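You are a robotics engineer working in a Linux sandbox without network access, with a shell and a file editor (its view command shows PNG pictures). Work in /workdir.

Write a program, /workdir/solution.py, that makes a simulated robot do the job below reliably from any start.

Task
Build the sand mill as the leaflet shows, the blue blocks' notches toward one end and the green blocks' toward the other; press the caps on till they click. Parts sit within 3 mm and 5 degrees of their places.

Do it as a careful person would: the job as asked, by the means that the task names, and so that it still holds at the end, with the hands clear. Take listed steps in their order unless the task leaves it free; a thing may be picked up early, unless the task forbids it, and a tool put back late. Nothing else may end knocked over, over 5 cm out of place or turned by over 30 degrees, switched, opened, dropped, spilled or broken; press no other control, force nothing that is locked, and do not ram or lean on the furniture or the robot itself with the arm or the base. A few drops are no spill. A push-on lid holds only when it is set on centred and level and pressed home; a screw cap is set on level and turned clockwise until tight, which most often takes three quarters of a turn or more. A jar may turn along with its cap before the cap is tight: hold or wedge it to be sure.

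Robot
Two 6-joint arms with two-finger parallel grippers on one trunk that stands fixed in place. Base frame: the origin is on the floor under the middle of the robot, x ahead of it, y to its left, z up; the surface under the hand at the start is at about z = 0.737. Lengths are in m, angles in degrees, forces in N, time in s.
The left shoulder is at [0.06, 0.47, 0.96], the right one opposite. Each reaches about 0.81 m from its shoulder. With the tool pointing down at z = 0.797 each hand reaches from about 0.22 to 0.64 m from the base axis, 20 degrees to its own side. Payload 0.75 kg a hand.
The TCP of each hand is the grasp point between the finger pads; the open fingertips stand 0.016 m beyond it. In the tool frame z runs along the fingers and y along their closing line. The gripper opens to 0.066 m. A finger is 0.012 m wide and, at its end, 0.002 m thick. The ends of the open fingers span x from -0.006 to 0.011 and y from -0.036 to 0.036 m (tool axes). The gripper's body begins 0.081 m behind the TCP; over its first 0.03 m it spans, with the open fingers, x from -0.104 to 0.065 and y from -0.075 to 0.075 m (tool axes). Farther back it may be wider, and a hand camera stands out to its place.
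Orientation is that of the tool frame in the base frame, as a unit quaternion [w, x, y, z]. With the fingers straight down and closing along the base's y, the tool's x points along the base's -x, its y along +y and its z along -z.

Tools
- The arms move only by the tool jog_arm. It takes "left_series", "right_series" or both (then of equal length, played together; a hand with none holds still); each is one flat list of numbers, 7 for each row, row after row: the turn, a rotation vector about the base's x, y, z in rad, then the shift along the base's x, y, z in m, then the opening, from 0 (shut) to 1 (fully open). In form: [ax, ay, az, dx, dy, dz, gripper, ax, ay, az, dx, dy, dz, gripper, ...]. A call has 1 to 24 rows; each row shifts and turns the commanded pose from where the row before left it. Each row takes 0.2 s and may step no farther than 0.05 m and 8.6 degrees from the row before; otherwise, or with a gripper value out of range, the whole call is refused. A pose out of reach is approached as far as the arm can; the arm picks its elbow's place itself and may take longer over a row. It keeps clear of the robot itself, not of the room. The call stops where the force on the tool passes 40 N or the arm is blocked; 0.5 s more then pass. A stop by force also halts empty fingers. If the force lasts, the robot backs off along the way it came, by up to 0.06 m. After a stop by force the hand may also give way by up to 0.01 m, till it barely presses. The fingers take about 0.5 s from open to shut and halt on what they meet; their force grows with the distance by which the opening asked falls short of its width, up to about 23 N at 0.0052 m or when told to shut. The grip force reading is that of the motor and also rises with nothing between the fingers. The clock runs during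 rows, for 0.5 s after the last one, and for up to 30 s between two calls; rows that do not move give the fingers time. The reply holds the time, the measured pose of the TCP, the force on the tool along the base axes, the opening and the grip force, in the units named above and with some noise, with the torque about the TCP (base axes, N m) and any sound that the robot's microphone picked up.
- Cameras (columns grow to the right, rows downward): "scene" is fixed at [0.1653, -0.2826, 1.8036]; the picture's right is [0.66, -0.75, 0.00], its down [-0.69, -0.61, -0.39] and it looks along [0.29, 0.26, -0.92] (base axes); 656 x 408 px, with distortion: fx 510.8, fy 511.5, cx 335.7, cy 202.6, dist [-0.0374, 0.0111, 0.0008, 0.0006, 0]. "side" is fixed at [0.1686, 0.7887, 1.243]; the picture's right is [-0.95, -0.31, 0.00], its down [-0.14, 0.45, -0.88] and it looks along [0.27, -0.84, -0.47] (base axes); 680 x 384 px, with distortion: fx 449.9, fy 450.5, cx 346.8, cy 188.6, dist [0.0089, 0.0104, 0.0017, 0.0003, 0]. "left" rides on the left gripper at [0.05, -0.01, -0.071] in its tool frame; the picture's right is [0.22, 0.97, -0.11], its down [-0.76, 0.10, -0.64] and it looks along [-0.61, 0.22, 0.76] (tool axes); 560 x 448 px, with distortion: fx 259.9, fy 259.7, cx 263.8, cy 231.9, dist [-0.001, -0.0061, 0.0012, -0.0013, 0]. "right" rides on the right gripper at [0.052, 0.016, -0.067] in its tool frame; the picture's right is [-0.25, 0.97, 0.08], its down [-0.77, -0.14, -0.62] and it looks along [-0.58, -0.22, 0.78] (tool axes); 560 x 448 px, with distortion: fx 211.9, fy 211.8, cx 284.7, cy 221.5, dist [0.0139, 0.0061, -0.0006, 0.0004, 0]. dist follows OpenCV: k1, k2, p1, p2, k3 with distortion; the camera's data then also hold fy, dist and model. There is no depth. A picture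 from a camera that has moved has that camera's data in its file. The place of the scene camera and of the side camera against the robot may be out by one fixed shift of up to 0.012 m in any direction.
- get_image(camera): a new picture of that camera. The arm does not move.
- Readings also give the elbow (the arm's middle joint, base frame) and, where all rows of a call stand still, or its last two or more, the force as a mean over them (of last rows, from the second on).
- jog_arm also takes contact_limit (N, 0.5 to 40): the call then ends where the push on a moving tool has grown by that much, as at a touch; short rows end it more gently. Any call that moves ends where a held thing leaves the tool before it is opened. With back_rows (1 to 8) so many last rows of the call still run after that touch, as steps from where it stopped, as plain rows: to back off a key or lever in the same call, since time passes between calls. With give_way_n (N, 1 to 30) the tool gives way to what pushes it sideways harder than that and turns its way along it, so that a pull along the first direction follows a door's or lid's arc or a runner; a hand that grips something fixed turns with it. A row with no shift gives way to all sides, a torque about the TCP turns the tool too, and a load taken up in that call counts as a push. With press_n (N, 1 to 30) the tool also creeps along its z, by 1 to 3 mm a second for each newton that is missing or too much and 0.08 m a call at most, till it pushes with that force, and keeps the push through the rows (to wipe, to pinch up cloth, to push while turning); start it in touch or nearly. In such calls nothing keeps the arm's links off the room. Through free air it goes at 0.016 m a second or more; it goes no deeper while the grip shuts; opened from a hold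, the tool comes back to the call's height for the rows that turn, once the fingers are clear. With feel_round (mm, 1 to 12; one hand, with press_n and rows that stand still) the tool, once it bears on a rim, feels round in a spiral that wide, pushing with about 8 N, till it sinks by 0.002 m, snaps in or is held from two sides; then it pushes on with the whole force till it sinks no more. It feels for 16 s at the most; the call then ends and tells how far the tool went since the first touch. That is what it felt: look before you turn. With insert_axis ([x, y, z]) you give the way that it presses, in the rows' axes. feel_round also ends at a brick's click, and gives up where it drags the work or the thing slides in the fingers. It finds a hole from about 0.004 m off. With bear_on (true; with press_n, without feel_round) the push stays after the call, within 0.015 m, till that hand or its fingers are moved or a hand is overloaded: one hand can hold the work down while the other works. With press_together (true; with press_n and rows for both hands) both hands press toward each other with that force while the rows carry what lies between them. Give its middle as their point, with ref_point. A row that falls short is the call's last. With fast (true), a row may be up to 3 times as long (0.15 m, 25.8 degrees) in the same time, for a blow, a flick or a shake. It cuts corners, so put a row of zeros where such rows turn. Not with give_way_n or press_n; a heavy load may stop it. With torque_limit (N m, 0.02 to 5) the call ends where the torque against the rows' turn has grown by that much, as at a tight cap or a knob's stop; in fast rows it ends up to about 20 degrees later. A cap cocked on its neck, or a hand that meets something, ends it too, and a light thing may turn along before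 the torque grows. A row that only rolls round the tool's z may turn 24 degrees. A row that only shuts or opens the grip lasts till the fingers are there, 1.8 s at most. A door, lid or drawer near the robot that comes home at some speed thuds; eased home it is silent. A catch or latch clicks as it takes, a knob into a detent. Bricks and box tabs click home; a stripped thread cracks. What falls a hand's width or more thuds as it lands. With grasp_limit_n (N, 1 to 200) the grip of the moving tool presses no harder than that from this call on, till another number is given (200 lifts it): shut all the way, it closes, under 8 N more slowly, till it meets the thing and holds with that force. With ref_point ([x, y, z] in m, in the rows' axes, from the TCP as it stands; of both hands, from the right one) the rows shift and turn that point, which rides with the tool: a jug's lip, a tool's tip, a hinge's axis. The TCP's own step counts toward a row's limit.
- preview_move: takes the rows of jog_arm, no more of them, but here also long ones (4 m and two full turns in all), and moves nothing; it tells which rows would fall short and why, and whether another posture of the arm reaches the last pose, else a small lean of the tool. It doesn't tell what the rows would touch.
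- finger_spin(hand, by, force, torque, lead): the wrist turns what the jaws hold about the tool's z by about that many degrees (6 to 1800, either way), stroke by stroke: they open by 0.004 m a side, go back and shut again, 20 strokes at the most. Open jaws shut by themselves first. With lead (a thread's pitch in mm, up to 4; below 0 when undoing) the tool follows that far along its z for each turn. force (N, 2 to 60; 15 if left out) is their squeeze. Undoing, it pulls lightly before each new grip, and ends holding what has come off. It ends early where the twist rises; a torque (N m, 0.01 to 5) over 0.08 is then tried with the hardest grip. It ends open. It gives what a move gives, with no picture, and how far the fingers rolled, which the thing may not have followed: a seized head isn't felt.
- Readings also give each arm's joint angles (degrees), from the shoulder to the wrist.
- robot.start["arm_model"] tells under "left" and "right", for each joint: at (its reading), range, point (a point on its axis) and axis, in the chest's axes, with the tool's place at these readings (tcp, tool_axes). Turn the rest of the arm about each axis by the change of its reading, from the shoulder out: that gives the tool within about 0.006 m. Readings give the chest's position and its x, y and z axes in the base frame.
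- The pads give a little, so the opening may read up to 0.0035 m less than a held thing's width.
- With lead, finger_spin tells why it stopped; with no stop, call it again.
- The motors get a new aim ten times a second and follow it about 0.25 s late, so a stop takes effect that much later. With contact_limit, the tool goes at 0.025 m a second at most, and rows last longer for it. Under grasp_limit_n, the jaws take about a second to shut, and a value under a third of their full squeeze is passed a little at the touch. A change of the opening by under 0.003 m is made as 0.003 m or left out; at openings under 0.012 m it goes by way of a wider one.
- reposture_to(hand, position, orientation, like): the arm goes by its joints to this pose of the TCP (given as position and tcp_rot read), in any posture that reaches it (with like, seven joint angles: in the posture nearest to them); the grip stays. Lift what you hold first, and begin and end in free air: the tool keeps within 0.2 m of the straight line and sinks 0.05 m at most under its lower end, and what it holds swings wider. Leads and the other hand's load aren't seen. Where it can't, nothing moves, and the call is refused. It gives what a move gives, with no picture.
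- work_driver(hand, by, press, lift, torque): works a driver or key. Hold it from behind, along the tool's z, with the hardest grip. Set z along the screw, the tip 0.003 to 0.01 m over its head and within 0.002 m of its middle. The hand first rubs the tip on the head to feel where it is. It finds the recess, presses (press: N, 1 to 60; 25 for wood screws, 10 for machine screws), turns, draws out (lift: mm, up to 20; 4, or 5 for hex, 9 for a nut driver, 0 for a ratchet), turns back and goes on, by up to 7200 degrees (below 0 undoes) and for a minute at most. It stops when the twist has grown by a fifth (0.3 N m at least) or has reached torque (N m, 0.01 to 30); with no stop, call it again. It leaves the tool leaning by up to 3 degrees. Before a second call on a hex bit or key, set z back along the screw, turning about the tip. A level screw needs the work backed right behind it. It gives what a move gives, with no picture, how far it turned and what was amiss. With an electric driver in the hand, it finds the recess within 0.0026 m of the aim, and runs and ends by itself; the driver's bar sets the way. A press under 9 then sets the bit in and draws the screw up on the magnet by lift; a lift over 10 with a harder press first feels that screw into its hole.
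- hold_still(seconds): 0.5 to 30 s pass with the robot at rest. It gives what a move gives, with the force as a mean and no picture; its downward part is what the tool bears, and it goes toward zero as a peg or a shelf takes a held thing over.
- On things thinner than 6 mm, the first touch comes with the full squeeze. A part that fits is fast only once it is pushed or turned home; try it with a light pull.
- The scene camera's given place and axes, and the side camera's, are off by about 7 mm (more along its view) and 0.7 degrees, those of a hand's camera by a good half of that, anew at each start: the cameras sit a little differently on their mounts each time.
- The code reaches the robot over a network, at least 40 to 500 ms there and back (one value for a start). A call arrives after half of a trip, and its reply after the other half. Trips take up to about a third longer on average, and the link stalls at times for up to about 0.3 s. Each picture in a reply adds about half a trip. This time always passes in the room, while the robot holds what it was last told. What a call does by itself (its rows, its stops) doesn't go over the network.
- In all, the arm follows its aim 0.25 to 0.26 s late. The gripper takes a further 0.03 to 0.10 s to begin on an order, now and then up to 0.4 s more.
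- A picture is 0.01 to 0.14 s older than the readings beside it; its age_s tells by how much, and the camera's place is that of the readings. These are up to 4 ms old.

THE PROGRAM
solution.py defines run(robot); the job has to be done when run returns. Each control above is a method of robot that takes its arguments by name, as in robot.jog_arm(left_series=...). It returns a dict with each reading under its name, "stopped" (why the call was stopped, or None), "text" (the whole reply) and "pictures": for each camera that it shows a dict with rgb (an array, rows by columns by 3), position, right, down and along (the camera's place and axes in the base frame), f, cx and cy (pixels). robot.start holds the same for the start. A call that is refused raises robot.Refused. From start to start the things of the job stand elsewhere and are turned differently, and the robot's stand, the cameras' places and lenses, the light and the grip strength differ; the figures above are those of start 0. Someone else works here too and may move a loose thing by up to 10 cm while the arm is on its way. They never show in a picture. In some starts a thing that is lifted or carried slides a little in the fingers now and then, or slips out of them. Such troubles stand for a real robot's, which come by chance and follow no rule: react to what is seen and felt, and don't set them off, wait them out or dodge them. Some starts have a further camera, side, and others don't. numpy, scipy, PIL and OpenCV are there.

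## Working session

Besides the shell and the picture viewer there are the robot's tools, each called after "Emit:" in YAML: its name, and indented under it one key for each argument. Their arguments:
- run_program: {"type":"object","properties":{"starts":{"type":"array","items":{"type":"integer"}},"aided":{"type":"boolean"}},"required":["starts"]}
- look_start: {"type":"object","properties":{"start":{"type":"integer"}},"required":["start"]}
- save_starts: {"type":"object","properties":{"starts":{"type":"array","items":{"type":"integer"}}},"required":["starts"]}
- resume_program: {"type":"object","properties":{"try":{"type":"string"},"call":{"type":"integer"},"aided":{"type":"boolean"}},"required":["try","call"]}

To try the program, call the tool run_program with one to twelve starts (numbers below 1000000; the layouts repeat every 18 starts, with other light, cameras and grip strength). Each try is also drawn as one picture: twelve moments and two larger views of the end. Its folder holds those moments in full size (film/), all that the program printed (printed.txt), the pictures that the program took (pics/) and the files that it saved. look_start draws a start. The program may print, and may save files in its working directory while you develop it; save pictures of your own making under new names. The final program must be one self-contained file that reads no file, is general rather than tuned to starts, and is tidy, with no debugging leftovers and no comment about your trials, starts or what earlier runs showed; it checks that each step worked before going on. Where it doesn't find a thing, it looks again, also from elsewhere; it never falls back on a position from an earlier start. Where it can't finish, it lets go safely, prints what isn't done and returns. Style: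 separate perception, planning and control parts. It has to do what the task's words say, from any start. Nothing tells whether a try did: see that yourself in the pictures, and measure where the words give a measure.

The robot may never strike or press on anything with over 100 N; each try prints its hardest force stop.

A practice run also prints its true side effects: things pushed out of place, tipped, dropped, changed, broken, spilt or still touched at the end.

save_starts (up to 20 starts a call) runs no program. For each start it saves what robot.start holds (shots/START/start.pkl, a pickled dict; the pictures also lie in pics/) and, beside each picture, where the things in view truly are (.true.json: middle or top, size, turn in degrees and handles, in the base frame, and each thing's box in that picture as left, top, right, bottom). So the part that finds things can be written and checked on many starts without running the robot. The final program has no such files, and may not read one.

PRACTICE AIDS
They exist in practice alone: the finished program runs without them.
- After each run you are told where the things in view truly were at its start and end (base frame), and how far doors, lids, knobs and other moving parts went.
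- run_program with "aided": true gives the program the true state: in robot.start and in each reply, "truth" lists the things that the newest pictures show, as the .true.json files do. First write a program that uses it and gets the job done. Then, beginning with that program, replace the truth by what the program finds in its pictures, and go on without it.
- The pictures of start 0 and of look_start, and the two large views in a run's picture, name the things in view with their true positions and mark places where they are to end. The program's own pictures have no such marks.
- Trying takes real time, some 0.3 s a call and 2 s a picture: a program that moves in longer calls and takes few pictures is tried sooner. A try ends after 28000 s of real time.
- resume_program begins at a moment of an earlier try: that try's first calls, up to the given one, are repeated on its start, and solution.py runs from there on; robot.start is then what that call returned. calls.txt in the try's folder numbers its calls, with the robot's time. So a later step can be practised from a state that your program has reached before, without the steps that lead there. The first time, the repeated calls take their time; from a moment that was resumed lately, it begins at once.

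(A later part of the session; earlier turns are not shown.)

```bash
cd /workdir && cat src/45_world.py
```

```text
# =====================================================================================
# Perception: what is known of the scene, and how pictures bring it up to date
# =====================================================================================

WIDE = (20, 10, 5, 3, 2)    # reaches for a fit to something that may have shifted
PAIL_RADIUS = 0.52          # at its rim, as a share of its height


def find_pail(views, level):
    """The middle of the pail's rim; infinitely far if there is none. Its wall mirrors the table, but the rim glints."""
    cell, best, clearest = 3 * MM, np.array([np.inf, 0.0, level]), 0.16
    spots = np.moveaxis(np.mgrid[0.15:1.05:cell, -0.85:0.7:cell], 0, -1)
    glints = [cv2.morphologyEx(tint(view.image)[..., 2], cv2.MORPH_TOPHAT, np.ones((7, 7))).clip(0.15, 0.6) - 0.15
              for view in views]
    for height in np.arange(124, 160, 3) * MM:
        plane = np.dstack([spots, np.full(spots.shape[:2], level + height)])
        off = abs(np.hypot(*np.mgrid[-32:33, -32:33]) - PAIL_RADIUS * height / cell)
        ring = (off < 1) / np.sum(off < 1) - (off < 4) / np.sum(off < 4)
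        scores = cv2.filter2D(sum(view.sample(glint, plane) for view, glint in zip(views, glints)), -1, ring)
        if scores.max() > clearest:
            best, clearest = plane.reshape(-1, 3)[scores.argmax()], scores.max()
    return best


class TableMap:
    """Where the table is free. What was never seen to be table is taken for a steep hill."""

    CELL = 10 * MM
    CORNER = np.array([0.0, -1.0])
    CELLS = (110, 200)
    PLATFORM_FRONT, PLATFORM_TOP = 0.185, 0.84    # of the robot's own stand

    def __init__(self, level, views):
        self.level = level
        self.seen = np.zeros(self.CELLS, bool)
        self.rim = find_pail(views, level)

    def update(self, views, parts):
        ground = np.dstack([np.moveaxis(np.indices(self.CELLS), 0, -1) * self.CELL + self.CORNER,
                            np.full(self.CELLS, self.level)])
        needed = ground[..., 0] < max(0.6, *(part.middle[0] for part in parts)) + 0.1
        for view in views:
            self.seen |= needed & (view.sample(view.bare_table(), ground) > 0)
        for part in parts:
            self.seen |= part.distance(ground) < 25 * MM
        free = ndimage.binary_opening(ndimage.binary_closing(self.seen, iterations=2), iterations=2)
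        patches = ndimage.label(free)[0]
        free = patches == np.bincount(patches[free], minlength=2)[1:].argmax() + 1
        far_things = ndimage.binary_opening(~free & (ground[..., 0] > 0.5), iterations=3)
        free &= ~np.logical_or.accumulate(far_things, 0)
        self.inland = np.minimum(ndimage.distance_transform_edt(free) * self.CELL, self._from_pail(ground))
        beyond = ndimage.distance_transform_edt(~free) * self.CELL
        tallest = np.interp(ground[..., 0], (0.40, 0.55), (40 * MM, 280 * MM))
        self.heights = np.where(abs(ground[..., 1]) > 0.62, 8 * beyond, np.minimum(2.5 * beyond, tallest))

    def _at(self, grid, points):
        cells = ((points[..., :2] - self.CORNER) / self.CELL + 0.5).astype(int)
        return grid.take(np.ravel_multi_index(np.moveaxis(cells, -1, 0), self.CELLS, mode="clip"))

    def _from_pail(self, points):
        x, y, z = np.moveaxis(points - self.rim, -1, 0)
        return np.maximum(np.sqrt(x * x + y * y) - PAIL_RADIUS * (self.rim[2] - self.level), z) - 15 * MM

    def distance(self, points):
        heights = self._at(self.heights, points)
        platform = np.maximum(points[..., 0] - self.PLATFORM_FRONT, points[..., 2] - self.PLATFORM_TOP)
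        ground = (points[..., 2] - self.level - heights) * np.where(heights > 0, 0.5, 1.0)
        return np.minimum(np.minimum(ground, platform), self._from_pail(points))

    def rough_distance(self, points):
        return np.zeros(points.shape[:-1])

    def from_edge(self, points):
        return self._at(self.inland, points)


class World:
    """The parts, the table and the arms, as far as they are known."""

    SEARCH_AREA = np.array([(0.14, -0.80), (0.84, 0.66)])
    SEARCH_CELL = 6 * MM

    def __init__(self, start):
        self.arms = [Arm(name, start) for name in HANDS]
        self.size = Numbers(1.0)
        self.level = Numbers(TABLE_LEVEL)
        self.parts = []
        self.last_seen = {}    # for each kind, where one of it went missing
        self.table = None
        self.paints = PAINTS.copy()
        self.tints = {name: [] for name in start["pictures"]}
        self.fixed_cameras = {name: None for name in start["pictures"] if name not in HANDS}

    @property
    def base(self):
        return self.of_kind(BASE)[0]

    @property
    def scale(self):
        return self.size.values[0]

    def of_kind(self, kind):
        return [part for part in self.parts if part.kind is kind]

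    def seated(self, seat):
        return next((part for part in self.parts if part.seat is seat), None)

    def open_seats(self):
        return [seat for seat in LEAFLET if not (self.seated(seat) and self.seated(seat).fast)]

    def next_seat(self):
        return next(iter(self.open_seats()), None)

    def note_if_seated(self, part):
        seat = self.next_seat()
        frame, corners = self.seat_frame(seat), part.place(part.shape.corners)
        height = (part.middle - part.at(frame).middle).clip(-2.5 * MM, 2.5 * MM) * UP
        if seat.kind is part.kind and part.at(frame).distance(corners - height).max() < 3 * MM:
            part.seat, part.frame = seat, frame

    def loose(self):
        """The things that are neither of the mill nor in a hand."""
        return [part for part in self.parts
                if part.seat is None and part.kind is not BASE and all(arm.load is not part for arm in self.arms)]

    def missing(self):
        return [kind for kind in KINDS if len(self.of_kind(kind)) < kind.count]

    def lose(self, part):
        """Have a part looked for again. The base is kept meanwhile, since the seats go by it."""
        self.last_seen[part.kind] = part.frame
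        if part.kind is not BASE and part in self.parts:
            self.parts.remove(part)

    def seat_frame(self, seat):
        return self.base.frame @ seat.pose(self.scale)

    def work_space(self, frame=None):
        """The room around the mill in which nothing is put down."""
        return Body(WORK_SPACE, self.base.frame if frame is None else frame, self.size)

    def other(self, arm):
        return self.arms[arm is self.arms[0]]

    def nearer_arm(self, *parts):
        return self.arms[int(np.mean([part.middle[1] for part in parts]) < -0.1)]

    def carry_loads(self):
        """Let what is held follow its hand, and what is seated the base."""
        for arm in self.arms:
            if arm.load:
                arm.load.frame = arm.tool() @ arm.hold
        for part in self.parts:
            if part.seat:
                part.frame = self.seat_frame(part.seat)

    def view(self, camera, picture):
        """A picture as a view from the best known pose of its camera."""
        view = View(picture, self.paints, self.tints[camera][:9])
        self.tints[camera].append(view.table_tint)
        if self.fixed_cameras.get(camera) is not None:
            view.frame = self.fixed_cameras[camera]
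        for arm in self.arms:
            if arm.name == camera:
                view.arm, view.angles, view.frame = arm, arm.angles, arm.tool() @ arm.mount
                view.clear = 1 - view.covered(arm.bodies()[:2], 5)
            else:
                view.robot += arm.bodies()
        return view

    def standing(self, kind, stance, yaws, spots):
        """Poses of a part that stands at these spots of the table."""
        rest = kind.stances[stance]
        spots = np.asarray(spots)[..., :2]
        height = np.full(spots.shape[:-1] + (1,), self.level.values[0] + rest[2, 3] * self.scale)
        return pose(turn(2, yaws) @ rest[:3, :3], np.concatenate([spots, height], -1))

    def stance_of(self, part):
        rests = np.array([self.standing(part.kind, stance, 0.0, (0, 0)) for stance in range(len(part.kind.stances))])
        return int(norm(rests[:, 2] - part.frame[2]).argmin())

    def stands(self, part, turns, shifts):
        """The belief that a part rests near where it is now thought to."""
        if part.stance is None:
            return near_pose(part, part.frame, spreads(turns, shifts))
        yaw, spot = heading(part.frame @ inverse(part.kind.stances[part.stance])), part.frame[:3, 3]
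        spread = spreads(np.array([0.1, 0.1, turns]), np.array([shifts, shifts, 0.3]))
        return Belief([part, self.level, self.size],
                      lambda: twist_between(part.frame, self.standing(part.kind, part.stance, yaw, spot)) / spread)

    def floors(self, kind):
        """The heights over the table at which a part may have come to rest. A cap is small enough to lie on the mill."""
        tops = [PLATE_TOP] + [BRIDGE_TOP for part in self.of_kind(BRIDGE) if part.seat]
        return [0.0] + [top * MM * self.scale for top in tops if kind is CAP]

    def guesses(self, kind, stance, views, count=5, floor=0.0):
        """The poses in which a part would best fill a space of its colour that has bare table around it."""
        if kind in WHEELS and stance == 0:
            for rest, x in itertools.product(self.of_kind(WHEEL_REST), REST_SLOTS):
                yield self.standing(kind, 0, heading(rest.frame), rest.place(np.array([[x * MM, 0, 0]]))[0])
        cell, (low, high) = self.SEARCH_CELL, self.SEARCH_AREA
        skin = carry(kind.stances[stance], kind.coat) * self.scale
        ring = ring_around(carry(kind.stances[stance], kind.shape.corners) * self.scale, 15 * MM)
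        yaws = kind.yaws(stance, 10)
        cells = np.append(((high - low) / cell).astype(int), round(skin[:, 2].max() / cell) + 1)
        places = np.moveaxis(np.indices(cells, np.float32), 0, -1) * cell + np.append(low, self.level.values + floor)
        votes, voters, bare = np.zeros(cells, np.float32), 0.5, np.zeros(cells[:2], np.float32)
        for view in views:
            unclaimed = 1 - view.covered([part for part in self.parts if look_alike(part.kind.paint, kind.paint)], 2)
            vote = view.sample((view.paint_map(kind.paint) - 0.6 * view.paint_map(TABLE) + 1) * unclaimed, places)
            votes, voters = votes + vote - (vote > 0), voters + (vote > 0)
            bare = np.maximum(bare, view.sample(view.bare_table(), places[:, :, 0]))
        for part in self.parts:
            bare[part.distance(places[:, :, 0]) < 25 * MM] = 1
        votes = votes / voters * (not floor or self.base.distance(places[:, :, :1] - floor * UP) < cell)
        spots = np.argwhere(ndimage.maximum_filter(votes.max(2), 5) > 0.2)

        def means(grid, points):
            padded = np.pad(grid, ((30, 30), (30, 30), (0, 0)))
            strides = np.array(padded.strides) // padded.itemsize
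            offsets = np.round(carry(pose(turn(2, yaws)), points) / cell).astype(int) @ strides
            return np.array([padded.take(((spots + 30) @ strides[:2])[:, None] + turned).mean(1) for turned in offsets])

        around = np.maximum(bare[..., None], 0.6 * (1 - votes[..., :1].clip(0)))
        filled = means(votes, skin).clip(0)
        scores = filled * means(around, ring) ** 2
        for _ in range(count):
            if scores.max(initial=0) < 0.03:
                return
            near = norm(spots - spots[scores.max(0).argmax()]) * cell < 0.4 * np.ptp(skin[:, :2], axis=0).max() + cell
            local, scores[:, near] = scores * filled ** 2 * near, 0
            for _ in yaws[:8 if kind is CAP else 3]:
                turned, spot = np.unravel_index(local.argmax(), local.shape)
                yield shifted(self.standing(kind, stance, yaws[turned], low + spots[spot] * cell), floor * UP)
                local[abs(wrap(yaws - yaws[turned], yaws[-1] + 10 * DEG)) < 25 * DEG] = 0

    def candidates(self, kind, views, guesses=None, doubt=(0.3, 1.5)):
        """Unknown parts of a kind that the views show near some stances and poses, with their outlines; the best first."""
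        found = []
        for stance, frame in guesses or ((0, frame) for frame in self.guesses(kind, 0, views)):
            part = Part(kind, frame, self.size, stance)
            if any(norm(part.middle - other.middle) > 80 * MM and outlines[0].match() > 0.75 for other, outlines in found):
                continue
            seeing = [copy.copy(view) for view in self.seeing(part, views, 0.1 if guesses else 0.25)[:4]]
            beliefs = [self.stands(part, 15, 15)] + [near_pose(view, view.frame, spreads(*doubt)) for view in seeing]
            spans = [view.focal[0] * norm(kind.shape.high - kind.shape.low) / norm(part.middle - view.frame[:3, 3])
                     for view in seeing]
            reaches = np.geomspace(np.clip(max(spans, default=0) / 8, 10, 30), 2, 6)
            outlines = fit([(view, part) for view in seeing], self.parts, beliefs, reaches)
            if kind is CAP and stance is None and part.middle[2] < self.level.values[0] + 17 * MM:
                continue    # on the table, a cap has nothing to lean on
            if kind in WHEELS and not shows_axle(part, seeing):
                continue    # a ball has much the same outline
            if any(outline.match() > 0.55 and painted(outline.view, part, self.parts) > 0.6 for outline in outlines):
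                found.append((part, outlines))
        return sorted(found, key=lambda each: 0.04 * (each[0].stance is None) - support(each[1]))

    def seeing(self, part, views, share=0.25):
        """The views that show a part's colour where it is, those that show most of it first."""
        places = part.place(part.kind.coat)
        shares = [view.sample(view.paint_map(part.kind.paint), places).mean() for view in views]
        areas = [(view.focal[0] / norm(part.middle - view.frame[:3, 3])) ** 2 for view in views]
        return [views[k] for k in np.argsort(np.multiply(shares, areas))[::-1] if shares[k] > share]

    def discover(self, kind, views, guesses=None, most=4):
        """Add the parts of a kind that are still missing, as far as the views show them. False if they show none."""
        known = len(self.parts)
        for _ in range(min(most, kind.count - len(self.of_kind(kind)))):
            found = [part for part, _ in self.candidates(kind, views, guesses)
                     if sum(np.mean(other.distance(part.place(kind.coat)) < 0) for other in self.parts) < 0.15]
            if not found:
                break
            part = found[0]
            part.frame = shifted(part.frame, max(self.level.values[0] - part.place(part.shape.corners)[:, 2].min(), 0.0) * UP)
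            if kind in BLOCKS and notch_evidence(part, views, self.parts) < 0:
                part.frame = part.frame @ pose(turn(2, np.pi))
                part.stance = part.stance and self.stance_of(part)
            self.parts.append(part)
            self.note_if_seated(part)
        return len(self.parts) > known

    def likely_spots(self, kind, views):
        """The middles of the likeliest places of a missing part."""
        spots, stances = [], range(1 if kind is CAP else len(kind.stances))
        for count, floor, stance in itertools.product((1, 2), self.floors(kind), stances):
            for frame in self.guesses(kind, stance, views, count, floor):
                middle = Body(kind.shape, frame, self.size).middle
                if all(norm(middle - spot) > 50 * MM for spot in spots):
                    spots.append(middle)
        return spots[:3]

    def rediscover(self, kind, views, hints):
        """Like discover, for parts that may lie in any stance, on other things, or near some hinted poses."""
        if kind is BASE:
            return self.rediscover_mill(views)
        guesses = []
        for floor, stance in itertools.product(self.floors(kind), range(len(kind.stances))):
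            frames = list(self.guesses(kind, stance, views, 2, floor))
            guesses += [(stance, frame) for frame in frames if not floor]
            hints = hints + frames
        return self.discover(kind, views, guesses + [(None, frame) for frame in hints], 1)

    def rediscover_mill(self, views):
        base, parts = self.base, self.parts
        solids = [Solid(carry(part.seat.pose(1.0), solid.corners) / MM, solid.paint)
                  for part in parts if part.seat for solid in part.shape.solids]
        self.parts = [part for part in parts if part is not base and not part.seat]
        mill = Kind("mill", Shape(BASE.shape.solids + solids), WOOD, 1, spins(2, 1), [])
        found = self.candidates(mill, views, [(0, frame) for frame in [base.frame, *self.guesses(mill, 0, views)]])
        self.parts = parts
        if found:
            base.frame = nearest(found[0][0].frame @ BASE.symmetries, base.frame)
            self.carry_loads()
        return bool(found)

    def audit(self, views):
        """Count those things as lost in whose place a view shows bare table."""
        for view in views:
            bare = view.bare_table()
            for part in self.loose() + [self.base]:
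                seen = view.sample(bare, in_sight(view, part, self.parts))
                if seen.sum() > 0.4 * len(seen) + 15:
                    self.lose(part)

    def track(self, views, parts, reaches=(8, 4, 2), doubt=(2, 4), focus=None):
        """Fit these parts and the hands to fresh views. Returns how well each view of a part bears it out."""
        hands = {arm: Posed(arm.tool()) for arm in self.arms if arm.load in parts or any(view.arm is arm for view in views)}
        beliefs = [near_pose(hand, twisted(hand.frame, -0.3 * arm.slack), spreads(0.35, 1.2)) for arm, hand in hands.items()]
        beliefs += [near_pose(view, view.arm.mount, spreads(0.02, 0.1), hands[view.arm]) if view.arm
                    else near_pose(view, view.frame, spreads(0.05, 0.5)) for view in views]
        holders = {arm.load: arm for arm in hands}
        for part in parts:
            if part in holders:
                loose = spreads(0.3 if part.kind is CAP else np.array([1.5, 5, 1.5]), np.array([5, 1.5, 5]))
                beliefs.append(near_pose(part, holders[part].hold, loose, hands[holders[part]]))
            elif part.seat:
                beliefs.append(near_pose(part, part.seat.pose(self.scale), spreads(0.5, 0.6), self.base))
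            else:
                beliefs.append(self.stands(part, *doubt))
        pairs = [(view, part) for part in parts for view in self.seeing(part, views, 0.01)]
        outlines = fit(pairs, self.parts, beliefs, reaches, focus)
        for arm, hand in hands.items():
            arm.slack = twist_between(twisted(arm.tool(), -arm.slack), hand.frame)
            if arm.load in parts:
                arm.hold = inverse(hand.frame) @ arm.load.frame
        matches = {part: [outline.match() for outline in outlines if outline.body is part and len(outline.points) > 8] or [0.0]
                   for part in parts}
        self.carry_loads()
        return matches

    def refit(self, views, part, guesses):
        """Fit a part from one guessed pose after the other, and keep the best. False if the views bear out none."""
        def assume(frame, slacks):
            part.frame = frame
            for arm, slack in zip(self.arms, slacks):
                arm.slack = slack
                if arm.load is part:
                    arm.hold = inverse(arm.tool()) @ frame

        before, results = (part.frame, [arm.slack for arm in self.arms]), []
        for guess in guesses:
            assume(guess, before[1])
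            matches = self.track(views, [part], WIDE)[part]
            results.append((matches, (part.frame, [arm.slack for arm in self.arms])))
            if min(matches) > 0.55:
                break
        matches, found = max(results, key=lambda result: np.mean(result[0]) + 0.1 * (result is results[0]))
        assume(*(found if borne_out(part, matches) else before))
        return borne_out(part, matches)

    def find_hold(self, arm, views):
        """Fit the part in a hand, which may have slid down or swung about the pinch."""
        self.carry_loads()
        swings = (0,) if arm.load.kind in WHEELS + (CAP,) else (0, -15, 15, -30, 30, -45, 45, -60, 60, -80, 80)
        drops = (0,) if arm.load.kind is CAP else (0, 8, 16)
        return self.refit(views, arm.load, [
            shifted(arm.tool() @ pose(turn(1, swing * DEG), PINCH) @ shifted(arm.hold, -PINCH), -drop * MM * UP)
            for swing in swings for drop in drops[:3 if abs(swing) < 40 else 1]])

    def calibration_beliefs(self, views):
        beliefs = [near_values(self.size, 1.0, 0.06), near_values(self.level, TABLE_LEVEL, 10 * MM)]
        beliefs += [near_values(arm.errors, 0.0, arm.ERROR_SPREADS) for arm in self.arms]
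        return beliefs + [on_arm(view) if view.arm else near_pose(view, view.frame, spreads(1, 8)) for view in views]

    def register(self, views):
        """Find the base in each view by itself, and from that a first calibration of arms and cameras."""
        sights = {view: found[0] for view in views if (found := self.candidates(BASE, [view], doubt=(4, 15)))}
        if not all(any(view.arm is arm for view in sights) for arm in self.arms):
            return False
        poses = np.array([part.frame for part, _ in sights.values()])
        apart = norm(poses[:, None, :3, 3] - poses[:, :3, 3]) + 0.2 * abs(wrap(heading(poses)[:, None] - heading(poses), np.pi))
        base = Part(BASE, poses[apart.clip(0, 0.1).sum(1).argmin()], self.size)
        beliefs = self.calibration_beliefs(views) + [self.stands(base, 10, 40)]
        sightings = [sighted(base, view, inverse(outline.view.frame) @ nearest(part.frame @ BASE.symmetries, base.frame))
                     for view, (part, (outline,)) in sights.items()
                     if norm(part.middle - base.middle) < 0.1
                     and abs(wrap(heading(part.frame) - heading(base.frame), np.pi)) < 15 * DEG]
        while sightings:
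            fit([], [], beliefs + sightings, (1, 1))
            worst = max(sightings, key=lambda sighting: norm(sighting.misses()))
            if norm(worst.misses()) < 5:
                break
            sightings.remove(worst)
        self.parts = [base]
        return True

    def calibrate(self, views):
        """Fit the arms' errors, the cameras, the table's level, the kit's size and all parts together."""
        for view in (view for view in views if not view.arm and len(self.parts) > 1):
            fit([(view, part) for part in self.parts], self.parts, [near_pose(view, view.frame, spreads(1, 8))], (12, 8, 4, 2))
        pairs = [(view, part) for part in self.parts for view in self.seeing(part, views)]
        for reaches in ((5, 3), (2, 2)):
            beliefs = self.calibration_beliefs(views) + [self.stands(part, 10, 20) for part in self.parts]
            pairs = [(outline.view, outline.body) for outline in fit(pairs, self.parts, beliefs, reaches)
                     if outline.match() > 0.4]

    def repaint(self, paint, hue, views):
        self.paints[paint, 0] = hue
        for view in views:
            view.paint_maps.pop(paint, None)

    def in_some_hue(self, paint, search, views):
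        """Whether a search of the views succeeds with a paint in its usual hue, or else in one to either side."""
        for shift in (0.8, -0.8, 0.0):
            if search(views):
                return True
            self.repaint(paint, PAINTS[paint, 0] + shift * PAINTS[paint, 1], views)
        return False

    def learn_hues(self, views):
        tints, paints = [], []
        for view in (view for view in views if view.arm):
            pixels = 4 * np.argwhere(view.clear[::4, ::4].T)
            tints.append(view.true_tint(view.image[pixels[:, 1], pixels[:, 0]]))
            paints.append(trace(self.parts + view.robot, view.frame[:3, 3], view.rays(pixels))[2])
        tints, paints = np.concatenate(tints), np.concatenate(paints)
        for paint in {part.kind.paint for part in self.parts} & set(paints) - {WHITE}:
            red, blue, _ = np.median(tints[paints == paint], 0)
            self.repaint(paint, np.degrees(np.arctan2(blue, red)), views)

    def take_stock(self, views):
        """Calibrate, and find the parts and the hues that they have. False if the base isn't found."""
        if not self.in_some_hue(BASE.paint, self.register, views):
            return False
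        self.calibrate(views)
        for kind in self.missing():
            self.in_some_hue(kind.paint, functools.partial(self.discover, kind), views)
        self.learn_hues(views)
        for kind in self.missing():
            self.discover(kind, views)
        self.calibrate(views)
        self.fixed_cameras = {name: view.frame for name, view in zip(self.fixed_cameras, views)}
        self.table = TableMap(self.level.values[0], views)
        self.table.update(views, self.parts)
        self.last_seen = dict.fromkeys(self.missing())
        return True


def support(outlines):
    """The share of some outlines' borders that the pictures bear out; low also if there are few."""
    confirmed = np.concatenate([outline.confirmed() for outline in outlines])
    return confirmed.sum() / (len(confirmed) + 80)


def borne_out(part, matches):
    """Whether some view shows a part well enough where it is thought to be. Wheels and caps show few clear edges."""
    return max(matches) > (0.3 if part.kind in WHEELS + (CAP,) else 0.47)


def ring_around(points, margin, count=32):
    """Evenly spaced points on the ground around these points."""
    bearings = spins(2, 48)[np.arange(49) % 48, :3, 0]
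    hull = points[(bearings @ points.T).argmax(1)] * (1, 1, 0) + margin * bearings
    marks = np.append(0, np.cumsum(norm(np.diff(hull, axis=0))))
    return np.column_stack([np.interp(np.arange(count) * marks[-1] / count, marks, axis) for axis in hull.T])


def nearest(frames, frame):
    return frames[norm(twist_between(frames, frame)[:, :3]).argmin()]


def on_arm(view):
    """The belief that a hand's camera was where its arm's readings and errors put it."""
    arm = view.arm
    return Belief([view, arm.errors],
                  lambda: twist_between(view.frame, arm.tool(view.angles) @ arm.mount) / spreads(0.2, 0.7))


def sighted(part, view, relative):
    """The belief that a view saw a part at this pose of its own frame, at the part's present size."""
    turned, offset = relative[:3, :3], relative[:3, 3] / part.scale
    spread = spreads(0.5, 1.5) * (1 if view.arm else 3)
    return Belief([part, view, part.size],
                  lambda: twist_between(part.frame, view.frame @ pose(turned, offset * part.scale)) / spread)


def in_sight(view, part, bodies):
    """Those points of a part's coat that a view should show."""
    places = part.place(part.kind.coat)
    places = places[view.shows(view.project(places))]
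    eye = view.frame[:3, 3]
    _, owner, paint, _ = trace([part] + [body for body in bodies + view.robot if body is not part], eye, unit(places - eye))
    return places[(owner == 0) & (paint == part.kind.paint)]


def painted(view, part, bodies):
    """The share of a part's visible surface that has the part's colour in a view."""
    seen = view.sample(view.paint_map(part.kind.paint), in_sight(view, part, bodies))
    return seen.sum() / (len(seen) + 2)


def shows_axle(wheel, views):
    ends = wheel.place(np.outer([-44, -41, -38, 38, 41, 44], (0, MM, 0)))
    return sum(view.sample(view.paint_map(WOOD), ends).mean() for view in views) > 0.3 * len(views)


def notch_evidence(block, views, bodies):
    """Above 0 if the views show the notch where the block's pose has it, below 0 if at the other end."""
    marks = itertools.product((1, -1), (-12, 12, -3, 0, 3), (-5, 0, 5))
    spots = block.place(np.array([(sign * (NOTCH_X + x) * MM, y * MM, block.shape.high[2]) for sign, x, y in marks]))
    evidence = 0.0
    for view in views:
        eye, pixels = view.frame[:3, 3], view.project(spots)
        hidden = trace([body for body in bodies + view.robot if body is not block], eye, unit(spots - eye))[0] < norm(spots - eye)
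        if view.shows(pixels).all() and not hidden.any() and unit(eye - spots[0]) @ block.frame[:3, 2] > 0.25:
            light = tint(view.colours(pixels[None]))[..., 2].reshape(2, 5, 3)
            dents = abs(light[:, 2:] - light[:, :2].mean(1, keepdims=True)).mean((1, 2))
            evidence += (dents[0] - dents[1]) * min(1.0, norm(pixels[0] - pixels[3]) / 20)
    return evidence


def calibrate_mount(arm, shots):
    """Find where a hand's camera truly sits, from pictures of its fingers at several openings."""
    camera = Posed(arm.mount)
    pairs, beliefs = [], [near_pose(camera, arm.mount, spreads(0.25, 4))]
    for picture, opening in shots:
        view = View(picture)
        view.frame = arm.mount
        view.robot = arm.hand(pose(), opening)[:2]
        pairs += [(view, finger) for finger in view.robot]
        beliefs.append(near_pose(view, pose(), spreads(0.01, 0.02), camera))
    outlines = fit(pairs, [], beliefs, (30, 15, 8, 4, 3))
    match = np.mean([outline.match() for outline in outlines])
    if match > 0.5:
        arm.mount = arm.lens.frame = camera.frame
        arm.lens.clear = 1 - arm.lens.covered(arm.hand(pose(), FULL_OPENING)[:2], 5)
    return match > 0.5
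```

```bash
cd /workdir && python3 - <<'E'
L=[l.split() for l in open('runs/036_start9000/calls.txt')]
g=[int(l[0]) for l in L if l[3]=='get_image']
import os
P=sorted(f for f in os.listdir('runs/036_start9000/pics') if f.endswith('png'))
print(P[:6],len(P),len(g))
for c,p in zip(g,P[4:]):
    if 715<c<790: print(c,p,end='; ')
E
echo; cat src/70_crew.py; cat dev/mont.py
```

```text
['000_left.png', '000_right.png', '000_scene.png', '000_side.png', '008_scene.png', '009_side.png'] 345 341
720 720_left.png; 723 723_left.png; 726 726_left.png; 727 727_right.png; 732 731_left.png; 733 732_right.png; 735 736_left.png; 736 737_right.png; 747 739_left.png; 748 740_right.png; 749 748_scene.png; 750 749_side.png; 757 755_left.png; 758 757_left.png; 761 764_left.png; 762 767_left.png; 774 770_left.png; 775 771_right.png; 782 776_left.png; 783 777_right.png; 785 779_left.png; 786 780_right.png; 


# =====================================================================================
# Control: getting about and looking around
# =====================================================================================

LOOKOUTS = np.array([
    # a hand camera's x and y, those of what it looks at, its roll; y counts toward the arm's own side
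    (0.27, 0.20, 0.50, 0.02, -35), (0.36, 0.22, 0.42, 0.00, 0), (0.45, 0.26, 0.36, 0.04, 35),
    (0.38, 0.41, 0.34, -0.02, -120), (0.33, 0.44, 0.38, 0.22, 0), (0.25, 0.53, 0.38, 0.57, 80),
    (0.23, 0.53, 0.58, 0.42, 90)])


class Crew:
    """Both arms and all cameras."""

    def __init__(self, robot):
        self.robot, self.world = robot, World(robot.start)
        self.drives = {arm: Drive(robot, arm) for arm in self.world.arms}

    def look(self, *cameras):
        self.world.carry_loads()
        return [self.world.view(name, self.robot.get_image(camera=name)["pictures"][name]) for name in cameras]

    def go(self, arm, posture):
        arm.slack = np.zeros(6)
        self.world.carry_loads()
        path = plan_path(self.world, arm, posture)
        if path is None:
            raise Setback(f"no free path for the {arm.name} arm")
        self.drives[arm].follow(path, (28 if arm.load else 40) * MM, learn=0.2)

    def park(self, *arms):
        for arm in arms:
            if abs(arm.angles - arm.park).max() > 3 * DEG:
                self.go(arm, arm.park)

    def glide(self, arm, tool, step=15 * MM):
        """Take the tool straight to a pose."""
        twist = twist_between(arm.tool(), tool)
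        path = arm.solve(slide(arm.tool(), tool, int(1.05 * norm(twist[3:]) / step) + 2)[1:])
        if not np.isfinite(path).all():
            raise Setback(f"the {arm.name} arm can't go straight there")
        self.drives[arm].follow(path, step, learn=0.2)

    def tour(self, arm, height=1.1):
        """Go from lookout to lookout, high over the table, halting at each."""
        for x, y, ahead, aside, roll in LOOKOUTS * (1, arm.side, 1, arm.side, arm.side):
            posture = arm.solve(arm.aim_camera(np.array([x, y, height]), np.array([ahead, aside, 0.76]), roll * DEG))
            if np.isfinite(posture).all():
                path = plan_path(self.world, arm, posture) if self.world.table else [posture]
                if path:
                    self.drives[arm].follow(path, learn=0.2)
                    yield self.look(arm.name)[0]

    def check_mount(self, arm):
        shots = []
        for share in (1 / 3, 2 / 3, 1):
            self.drives[arm].grip(share * FULL_OPENING)
            shots.append((self.robot.get_image(camera=arm.name)["pictures"][arm.name], arm.opening))
        return calibrate_mount(arm, shots)

    def survey(self):
        """Calibrate the arms and the cameras, and find the parts."""
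        world = self.world
        for arm, drive in self.drives.items():
            drive.follow([arm.angles - (0, 8 * DEG, 0, 0, 0, 0), arm.park])
        views = self.look(*world.fixed_cameras)
        for height in (1.1, 1.07, 1.14):
            for arm, drive in self.drives.items():
                tour, mounted = [], False
                for view in self.tour(arm, height):
                    tour.append(view)
                    mounted = mounted or (len(tour) > 4 and self.check_mount(arm))
                drive.follow([arm.park])
                for view in tour:
                    view.frame, view.clear = arm.tool(view.angles) @ arm.mount, arm.lens.clear
                views += tour
            if world.take_stock(views):
                return
        raise Setback("the mill's base wasn't found")

    def observe(self, cameras, part, landmarks=(), **options):
        """Bring the pose of a part up to date, and that of the mill if some of its parts are given as landmarks."""
        world, views = self.world, self.look(*cameras)
        matches = world.track(views, [part, *landmarks], **options)
        for arm in world.arms:
            if arm.load is part and not borne_out(part, matches[part]) and world.find_hold(arm, views):
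                matches = world.track(views, [part, *landmarks], **options)
        if landmarks and not any(borne_out(each, matches[each]) for each in landmarks):
            world.lose(world.base)
            raise Setback("the mill isn't where it was")
        if not borne_out(part, matches[part]):
            raise Setback(f"the {part.kind.name} isn't where it was")
        return views

    def inspect(self, spot, radius, distance, count):
        """So many views of the surroundings of a spot, from different sides."""
        world, views = self.world, []
        points = spot + radius * spins(2, 8)[:, :3, 0]
        room = Body(ROOM, pose(None, spot), Numbers(radius / ROOM.high[0]))
        for arm in sorted(world.arms, key=lambda arm: norm(arm.shoulder[:3, 3] - spot)):
            while len(views) < count:
                posture = plan_viewpoint(world, arm, spot, points, world.parts + world.other(arm).bodies(), 58, distance,
                                         [view.frame[:3, 3] for view in views], [room])
                if posture is None or plan_path(world, arm, posture) is None:
                    break
                self.go(arm, posture)
                views += self.look(arm.name)
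            self.park(arm)
        return views

    def find(self, kind):
        """Look for a missing part: where it was last, where its colour shows, and all over the table."""
        world = self.world
        hints = [frame for frame in [world.last_seen.pop(kind, None)] if frame is not None]
        radius = norm(kind.shape.high - kind.shape.low) / 3
        self.park(*world.arms)
        views = self.look(*world.fixed_cameras)
        for frame in hints:
            views += self.inspect(frame[:3, 3], 60 * MM, 0.26, 1)
        if kind is world.next_seat().kind:
            hints.append(world.seat_frame(world.next_seat()))
        for height in (1.1, 1.06, 1.14):
            for spot in world.likely_spots(kind, views) + [frame[:3, 3] for frame in hints]:
                near = self.inspect(spot, radius, 0.14 + 1.5 * radius, 2)
                if world.rediscover(kind, views + near, hints):
                    world.table.update(views + near, world.parts)
                    return True
            views = self.look(*world.fixed_cameras)
            for arm in world.arms:
                views += self.tour(arm, height)
                self.park(arm)
        return False

    def refresh(self):
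        """See whether things are still where they were, and look for those that aren't."""
        world = self.world
        views = self.look(*world.fixed_cameras)
        world.audit(views)
        if not world.refit(views, world.base, [world.base.frame]):
            world.lose(world.base)
        needed = world.next_seat().kind
        if needed in world.missing() and all(part.seat and part.fast for part in world.of_kind(needed)):
            world.last_seen.setdefault(needed)
        for kind in KINDS:
            while kind in world.last_seen:
                if self.find(kind) and kind in world.missing():
                    world.last_seen[kind] = None
        for arm in world.arms:
            arm.slack = np.zeros(6)
import cv2, numpy as np, sys
def mont(files, cols, out, scale=1.0):
    ims=[cv2.imread(f) if isinstance(f,str) else f for f in files]
    ims=[cv2.resize(i,None,fx=scale,fy=scale,interpolation=cv2.INTER_CUBIC if scale>1 else cv2.INTER_AREA) for i in ims]
    h=max(i.shape[0] for i in ims); w=max(i.shape[1] for i in ims)
    rows=(len(ims)+cols-1)//cols
    M=np.zeros((rows*h,cols*w,3),np.uint8)
    for k,i in enumerate(ims):
        M[k//cols*h:k//cols*h+i.shape[0],k%cols*w:k%cols*w+i.shape[1]]=i
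    cv2.imwrite(out,M)
if __name__=='__main__':
    mont(sys.argv[4:],int(sys.argv[2]),sys.argv[1],float(sys.argv[3]))
```

```bash
cd /workdir/runs/036_start9000/pics && ls | grep png | grep -E '^7[0-9][0-9]_' | tr '\n' ' '
```

```text
700_right.png 708_scene.png 709_side.png 714_left.png 716_left.png 720_left.png 723_left.png 726_left.png 727_right.png 731_left.png 732_right.png 736_left.png 737_right.png 739_left.png 740_right.png 748_scene.png 749_side.png 755_left.png 757_left.png 764_left.png 767_left.png 770_left.png 771_right.png 776_left.png 777_right.png 779_left.png 780_right.png 792_left.png 793_right.png 794_scene.png 795_side.png 
```

```bash
cd /workdir/runs/036_start9000/pics && ls | grep png | grep -E '^8[0-3][0-9]_' | tr '\n' ' '; python3 /workdir/dev/mont.py /workdir/out/m.png 3 0.9 777_right.png 780_right.png 793_right.png 776_left.png 779_left.png 792_left.png
```

```text
802_left.png 803_right.png 806_left.png 807_right.png 819_scene.png 820_side.png 827_left.png 828_right.png 830_left.png 831_right.png 
```

View /workdir/out/m.png

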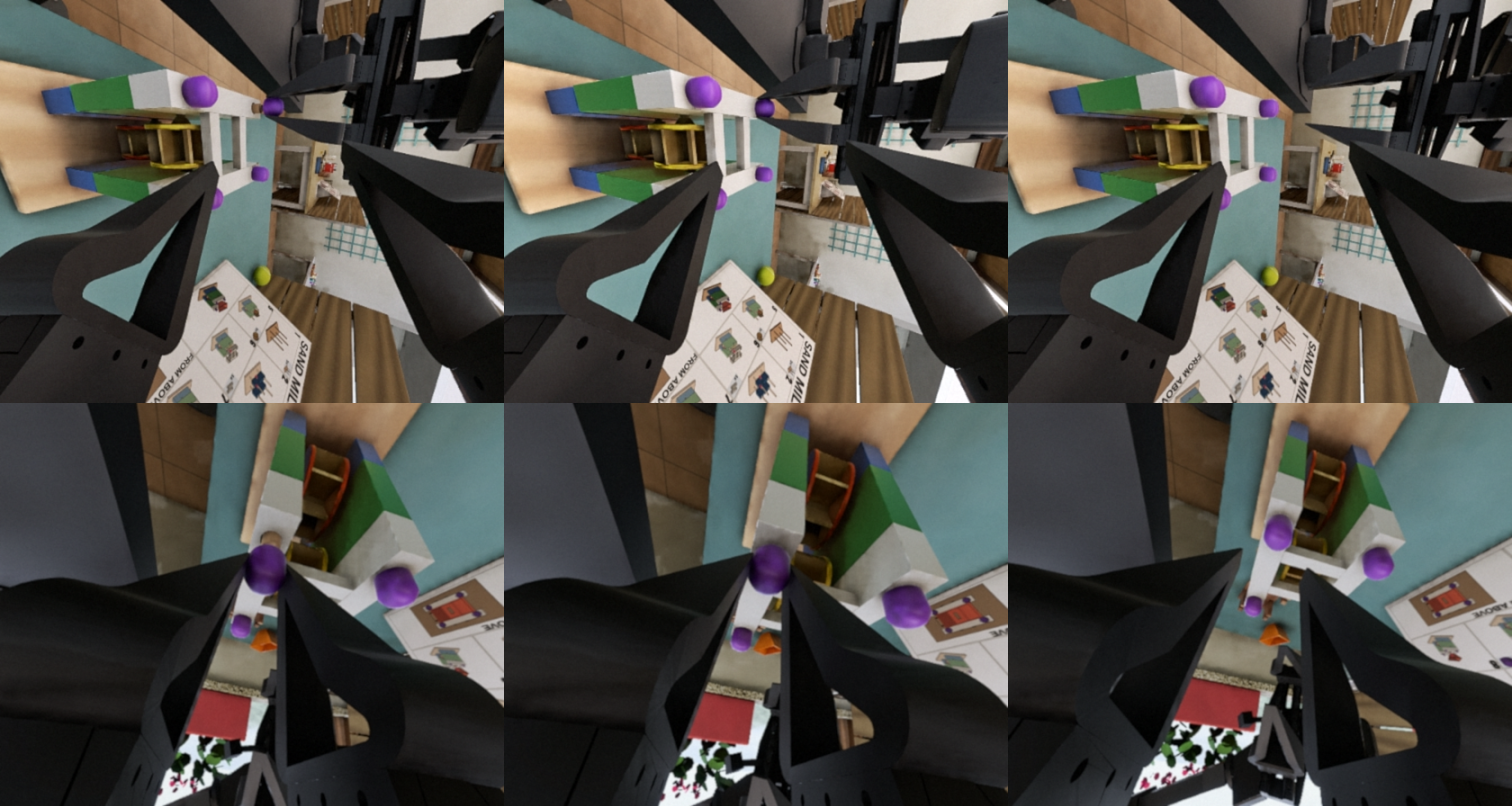

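```bash
cd /workdir && cat > dev/probe.py <<'E'
def run(robot):
    print(robot.start['text'][-600:])
    for c in ('right',):
        o=robot.get_image(camera=c)
        print(o['text'][:300])
        print([(t['centre'],t.get('tilt')) for t in o['truth'] if t['name']=='post cap'])
E
cp dev/probe.py solution.py; grep -h "##" runs/03[25]*/log.txt | sed 's/^.*##//' | sed 's/[0-9.]\+/N/g' | sort | uniq -c | sort -rn | head -30
```

```text
     40  ['heard: snap']
      3  ['stopped in row N (left hand): the held thing left the tool; the commanded pose is now the measured one']
      1  ['stopped in row N (right hand): the held thing left the tool; the commanded pose is now the measured one']
```

Emit:
resume_program:
  try: "036_start9000"
  call: 744
  aided: true

```text
start 9000: the program ran to its end; ended at 1061 s after 1 calls; force stops 0; side effects: mill bridge is still touched; mill cap is still touched; picture: runs/037_start9000/film.png
truly, at the start (base frame, m): mill base middle [0.377, -0.01, 0.833], turned -62.0 degrees; blue side block middle [0.289, 0.177, 0.763], turned -85.0 degrees; blue side block middle [0.431, 0.239, 0.763], turned 83.0 degrees; green side block middle [0.478, 0.324, 0.776], turned -95.0 degrees; green side block middle [0.634, 0.086, 0.776], turned -90.0 degrees; red paddle wheel middle [0.397, -0.208, 0.789], turned 86.0 degrees; yellow paddle wheel middle [0.39, -0.305, 0.789], turned 86.0 degrees; mill bridge middle [0.613, -0.37, 0.755], turned -53.0 degrees; sand hopper middle [0.511, -0.446, 0.765], turned 68.0 degrees; post cap middle [0.529, 0.256, 0.746], turned 139.0 degrees; post cap middle [0.4, 0.375, 0.746], turned -60.0 degrees; post cap middle [0.612, 0.226, 0.746], turned 66.0 degrees; post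 cap middle [0.343, 0.298, 0.746], turned -147.0 degrees; wheel rest middle [0.394, -0.253, 0.766], turned -94.0 degrees
truly, at the end (base frame, m): mill base middle [0.359, -0.015, 0.833], turned -81.0 degrees; blue side block middle [0.395, -0.01, 0.779], turned 99.0 degrees; blue side block middle [0.324, -0.021, 0.779], turned 99.0 degrees; green side block middle [0.395, -0.01, 0.845], turned 99.0 degrees; green side block middle [0.323, -0.021, 0.845], turned 99.0 degrees; red paddle wheel middle [0.358, 0.0, 0.797], turned 99.0 degrees; yellow paddle wheel middle [0.362, -0.031, 0.876], turned -81.0 degrees; mill bridge middle [0.359, -0.016, 0.903], turned -81.0 degrees; sand hopper middle [0.511, -0.446, 0.765], turned 68.0 degrees; post cap middle [0.388, 0.037, 0.931], turned -125.0 degrees; post cap middle [0.33, -0.067, 0.931], turned 142.0 degrees; post cap middle [0.316, 0.025, 0.931], turned 24.0 degrees; post cap middle [0.402, -0.055, 0.931], turned 82.0 degrees; wheel rest middle [0.394, -0.254, 0.766], turned -94.0 degrees; leaflet middle [0.772, 0.054, 0.868], turned -87.0 degrees
truly, parts that move: sand pail handle turns from 93 (shut) to -93 (open) degrees: 93 at the start, 93 to 93 on the way, 93 at the end
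0.0169
left_finger_force: 33.0
left_joint angles: [58.6, 24.5, 0.0, 80.3, 4.9, 61.2, -27.6]
left_elbow: [0.1528, 0.3181, 1.2079]
right_position: [0.3762, -0.0819, 0.9885]
right_tcp_rot: [-0.139, -0.272, 0.781, 0.545]
right_force: [-9.0, -5.2, 0.5]
right_torque: [-0.14, 0.03, 0.06]
right_grip_width: 0.066
right_finger_force: 0.0
right_joint angles: [29.1, 31.2, 0.0, 83.2, 68.4, 85.0, -29.1]
right_elbow: [0.2401, -0.3699, 1.1862]
left joints allow a turn about the tool's z of: [140.0, -200.0]
chest position: [-0.0001, -0.0001, 0.96]
chest axes: [[1.0, 0.0, 0.0], [0.0, 1.0, 0.0], [0.0, 0.0, 1.0]]
taken
[([0.388, 0.037, 0.931], 0), ([0.33, -0.067, 0.931], 0), ([0.316, 0.025, 0.931], 0), ([0.402, -0.055, 0.931], 0)]
```

```bash
cd /workdir && cp old/final_b.py solution.py && python3 - <<'E'
import pickle,glob
for d in sorted(glob.glob('runs/03[25]*'))[:10]:
    st,log,b=pickle.load(open(d+'/rec.pkl','rb'))
    out=[]
    for i,(n,kw,o) in enumerate(log):
        if isinstance(o,dict) and 'heard' in o['text']:
            def caps(rng):
                for j in rng:
                    oo=log[j][2]
                    if isinstance(oo,dict) and log[j][0]=='get_image':
                        return sorted(round(t['centre'][2],4) for t in oo['truth'] if t['name']=='post cap' and t['centre'][2]>0.85), j-i
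            out.append((caps(range(i,0,-1)),caps(range(i,len(log)))))
            txt=o['text']
    print(d[-9:],*out)
print(txt)
print([k for k in o])
E
```

```text
_start154 (([0.936], -4), ([0.934], 4)) (([0.934, 0.935], -3), ([0.934, 0.934], 4)) (([0.934, 0.934, 0.936], -4), ([0.934, 0.934, 0.934], 4)) (([0.934, 0.934, 0.934, 0.936], -3), ([0.934, 0.934, 0.934, 0.934], 4))
_start158 (([0.937], -3), ([0.936], 4)) (([0.936, 0.937], -2), ([0.936, 0.936], 4)) (([0.936, 0.936, 0.938], -4), ([0.936, 0.936, 0.936], 4)) (([0.936, 0.936, 0.936, 0.937], -4), ([0.936, 0.936, 0.936, 0.936], 4))
_start159 (([0.921], -4), ([0.919], 4)) (([0.919, 0.921], -4), ([0.919, 0.919], 4)) (([0.919, 0.919, 0.92], -3), ([0.919, 0.919, 0.919], 4)) (([0.919, 0.919, 0.919, 0.92], -4), ([0.919, 0.919, 0.919, 0.919], 4))
_start160 (([0.918], -2), ([0.917], 4)) (([0.917, 0.918], -3), ([0.917, 0.917], 4)) (([0.917, 0.917, 0.918], -4), ([0.917, 0.917, 0.917], 4)) (([0.917, 0.917, 0.917, 0.918], -4), ([0.917, 0.917, 0.917, 0.917], 4))
_start161 (([0.92], -3), ([0.918], 4)) (([0.918, 0.919], -4), ([0.918, 0.918], 4)) (([0.918, 0.918, 0.919], -4), ([0.918, 0.918, 0.918], 4)) (([0.918, 0.918, 0.918, 0.919], -3), ([0.918, 0.918, 0.918, 0.918], 4))
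_start162 (([0.933], -4), ([0.931], 4)) (([0.931, 0.932], -4), ([0.931, 0.931], 4)) (([0.931, 0.931, 0.932], -3), ([0.931, 0.931, 0.931], 4)) (([0.931, 0.931, 0.931, 0.932], -4), ([0.931, 0.931, 0.931, 0.931], 4))
_start163 (([0.925], -3), ([0.923], 4)) (([0.923, 0.925], -3), ([0.923, 0.923], 4)) (([0.923, 0.923, 0.925], -4), ([0.923, 0.923, 0.923], 4)) (([0.923, 0.923, 0.923, 0.925], -3), ([0.923, 0.923, 0.923, 0.923], 4))
_start164 (([0.931], -4), ([0.928], 4)) (([0.928, 0.929], -3), ([0.928, 0.928], 4)) (([0.928, 0.928, 0.929], -4), ([0.928, 0.928, 0.928], 4)) (([0.928, 0.928, 0.928, 0.929], -3), ([0.928, 0.928, 0.928, 0.928], 4))
start7210 (([0.936], -3), ([0.934], 4)) (([0.934, 0.948], -1), ([0.934, 0.934], 1)) (([0.934, 0.934, 0.936], -4), ([0.934, 0.934, 0.934], 4)) (([0.934, 0.934, 0.934, 0.935], -4), ([0.934, 0.934, 0.934, 0.934], 4))
start7211 (([0.94], -3), ([0.939], 4)) (([0.939, 0.942], -5), ([0.939, 0.939], 4)) (([0.939, 0.939, 0.941], -5), ([0.939, 0.939, 0.939], 4)) (([0.939, 0.939, 0.939, 0.94], -3), ([0.939, 0.939, 0.939, 0.939], 4))
clock: 875.4
left_position: [0.3093, -0.0899, 0.9471]
left_tcp_rot: [0.275, 0.258, 0.923, -0.078]
left_force: [0.6, -1.8, 10.6]
left_torque: [-0.04, -0.13, 0.03]
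left_grip_width: 0.0174
left_finger_force: 21.9
left_joint angles: [72.7, 37.6, 0.0, 61.5, -25.3, 57.5, 50.8]
left_elbow: [0.1279, 0.25, 1.1609]
right_position: [0.3626, -0.1813, 0.9519]
right_tcp_rot: [-0.216, -0.012, 0.824, 0.523]
right_force: [0.9, 0.1, 2.4]
right_torque: [-0.18, -0.01, -0.07]
right_grip_width: 0.0659
right_finger_force: 0.1
right_joint angles: [17.4, 21.5, 0.0, 108.7, 70.0, 81.0, -18.2]
right_elbow: [0.218, -0.4211, 1.2169]
left joints allow a turn about the tool's z of: [220.0, -120.0]
chest position: [-0.0001, 0.0002, 0.96]
chest axes: [[1.0, 0.0, 0.0001], [0.0, 1.0, -0.0001], [-0.0001, 0.0001, 1.0]]
heard: snap
['stopped', 'text', 'clock', 'left_position', 'left_tcp_rot', 'left_force', 'left_torque', 'left_grip_width', 'left_finger_force', 'left_joint angles', 'left_elbow', 'right_position', 'right_tcp_rot', 'right_force', 'right_torque', 'right_grip_width', 'right_finger_force', 'right_joint angles', 'right_elbow', 'chest position', 'chest axes', 'truth', 'pictures']
```

```bash
cd /workdir && cat > dev/probe.py <<'E'
def run(robot):
    print(robot.start['text'][:200], robot.start['text'][-60:])
    for c in ('left','right','right'):
        o=robot.get_image(camera=c)
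        print(repr(o['text'][:300]), [k for k in o])
        print([t['centre'] for t in o['truth'] if t['name']=='post cap'])
    o=robot.hold_still(seconds=0.5)
    print(o['text'][:200], o['text'][-60:])
E
cp dev/probe.py solution.py
```

```text
(no output)
```

Emit:
resume_program:
  try: "036_start9000"
  call: 734
  aided: true

```text
start 9000: the program ran to its end; ended at 1050 s after 4 calls; force stops 0; side effects: mill bridge is still touched; mill cap is still touched; picture: runs/038_start9000/film.png
truly, at the start (base frame, m): mill base middle [0.377, -0.01, 0.833], turned -62.0 degrees; blue side block middle [0.289, 0.177, 0.763], turned -85.0 degrees; blue side block middle [0.431, 0.239, 0.763], turned 83.0 degrees; green side block middle [0.478, 0.324, 0.776], turned -95.0 degrees; green side block middle [0.634, 0.086, 0.776], turned -90.0 degrees; red paddle wheel middle [0.397, -0.208, 0.789], turned 86.0 degrees; yellow paddle wheel middle [0.39, -0.305, 0.789], turned 86.0 degrees; mill bridge middle [0.613, -0.37, 0.755], turned -53.0 degrees; sand hopper middle [0.511, -0.446, 0.765], turned 68.0 degrees; post cap middle [0.529, 0.256, 0.746], turned 139.0 degrees; post cap middle [0.4, 0.375, 0.746], turned -60.0 degrees; post cap middle [0.612, 0.226, 0.746], turned 66.0 degrees; post cap middle [0.343, 0.298, 0.746], turned -147.0 degrees; wheel rest middle [0.394, -0.253, 0.766], turned -94.0 degrees
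truly, at the end (base frame, m): mill base middle [0.359, -0.015, 0.833], turned -81.0 degrees; blue side block middle [0.395, -0.01, 0.779], turned 99.0 degrees; blue side block middle [0.324, -0.021, 0.779], turned 99.0 degrees; green side block middle [0.395, -0.01, 0.845], turned 99.0 degrees; green side block middle [0.323, -0.021, 0.845], turned 99.0 degrees; red paddle wheel middle [0.358, 0.0, 0.797], turned 99.0 degrees; yellow paddle wheel middle [0.362, -0.031, 0.876], turned -81.0 degrees; mill bridge middle [0.359, -0.016, 0.903], turned -81.0 degrees; sand hopper middle [0.511, -0.446, 0.765], turned 68.0 degrees; post cap middle [0.388, 0.037, 0.931], turned -125.0 degrees; post cap middle [0.33, -0.067, 0.931], turned 142.0 degrees; post cap middle [0.316, 0.025, 0.931], turned 15.0 degrees; post cap middle [0.402, -0.055, 0.931], turned 82.0 degrees; wheel rest middle [0.394, -0.254, 0.766], turned -94.0 degrees; leaflet middle [0.772, 0.054, 0.868], turned -87.0 degrees
truly, parts that move: sand pail handle turns from 93 (shut) to -93 (open) degrees: 93 at the start, 93 to 93 on the way, 93 at the end
clock: 1048.3
left_position: [0.3164, 0.0207, 0.9397]
left_tcp_rot: [0.11, 0.666, 0.734, -0.074]
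left_force: [1.6, -3.8, 11.3]
left_torque: [0.23, 0.2, 0.1]
left_grip_width: 0.0172
left_finger_force:  , 0.0, 0.0002], [0.0, 1.0, -0.0001], [-0.0002, 0.0001, 1.0]]
'taken' ['stopped', 'text', 'taken', 'truth', 'pictures']
[[0.388, 0.037, 0.931], [0.33, -0.067, 0.931], [0.316, 0.025, 0.931], [0.402, -0.055, 0.931]]
'taken' ['stopped', 'text', 'taken', 'truth', 'pictures']
[[0.388, 0.037, 0.931], [0.33, -0.067, 0.931], [0.316, 0.025, 0.931], [0.402, -0.055, 0.931]]
'taken' ['stopped', 'text', 'taken', 'truth', 'pictures']
[[0.388, 0.037, 0.931], [0.33, -0.067, 0.931], [0.316, 0.025, 0.931], [0.402, -0.055, 0.931]]
clock: 1050.1
left_position: [0.3162, 0.0208, 0.9387]
left_tcp_rot: [0.112, 0.667, 0.733, -0.074]
left_force: [1.2, 0.2, 7.6]
left_mean force: [0.83, -1.13, 7.73]
left_torque: [0.13, 0.14, 0.05]
left_ , 0.0, 0.0001], [0.0, 1.0, -0.0001], [-0.0001, 0.0001, 1.0]]
```

```bash
cd /workdir && cat > dev/probe.py <<'E'
def run(robot):
    def show(o):
        p=robot.get_image(camera='right')
        print(o['left_position'],o['left_force'],o['left_grip_width'],o['stopped'],'heard' in o['text'],[(t['centre'],t['yaw'],t['tilt']) for t in p['truth'] if t['name']=='mill base' or t['name']=='post cap' and abs(t['centre'][0]-0.316)<0.008])
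    for k in range(8):
        show(robot.jog_arm(left_series=[0,0,0,0,0,0.003,0]))
E
cp dev/probe.py solution.py
```

```text
(no output)
```

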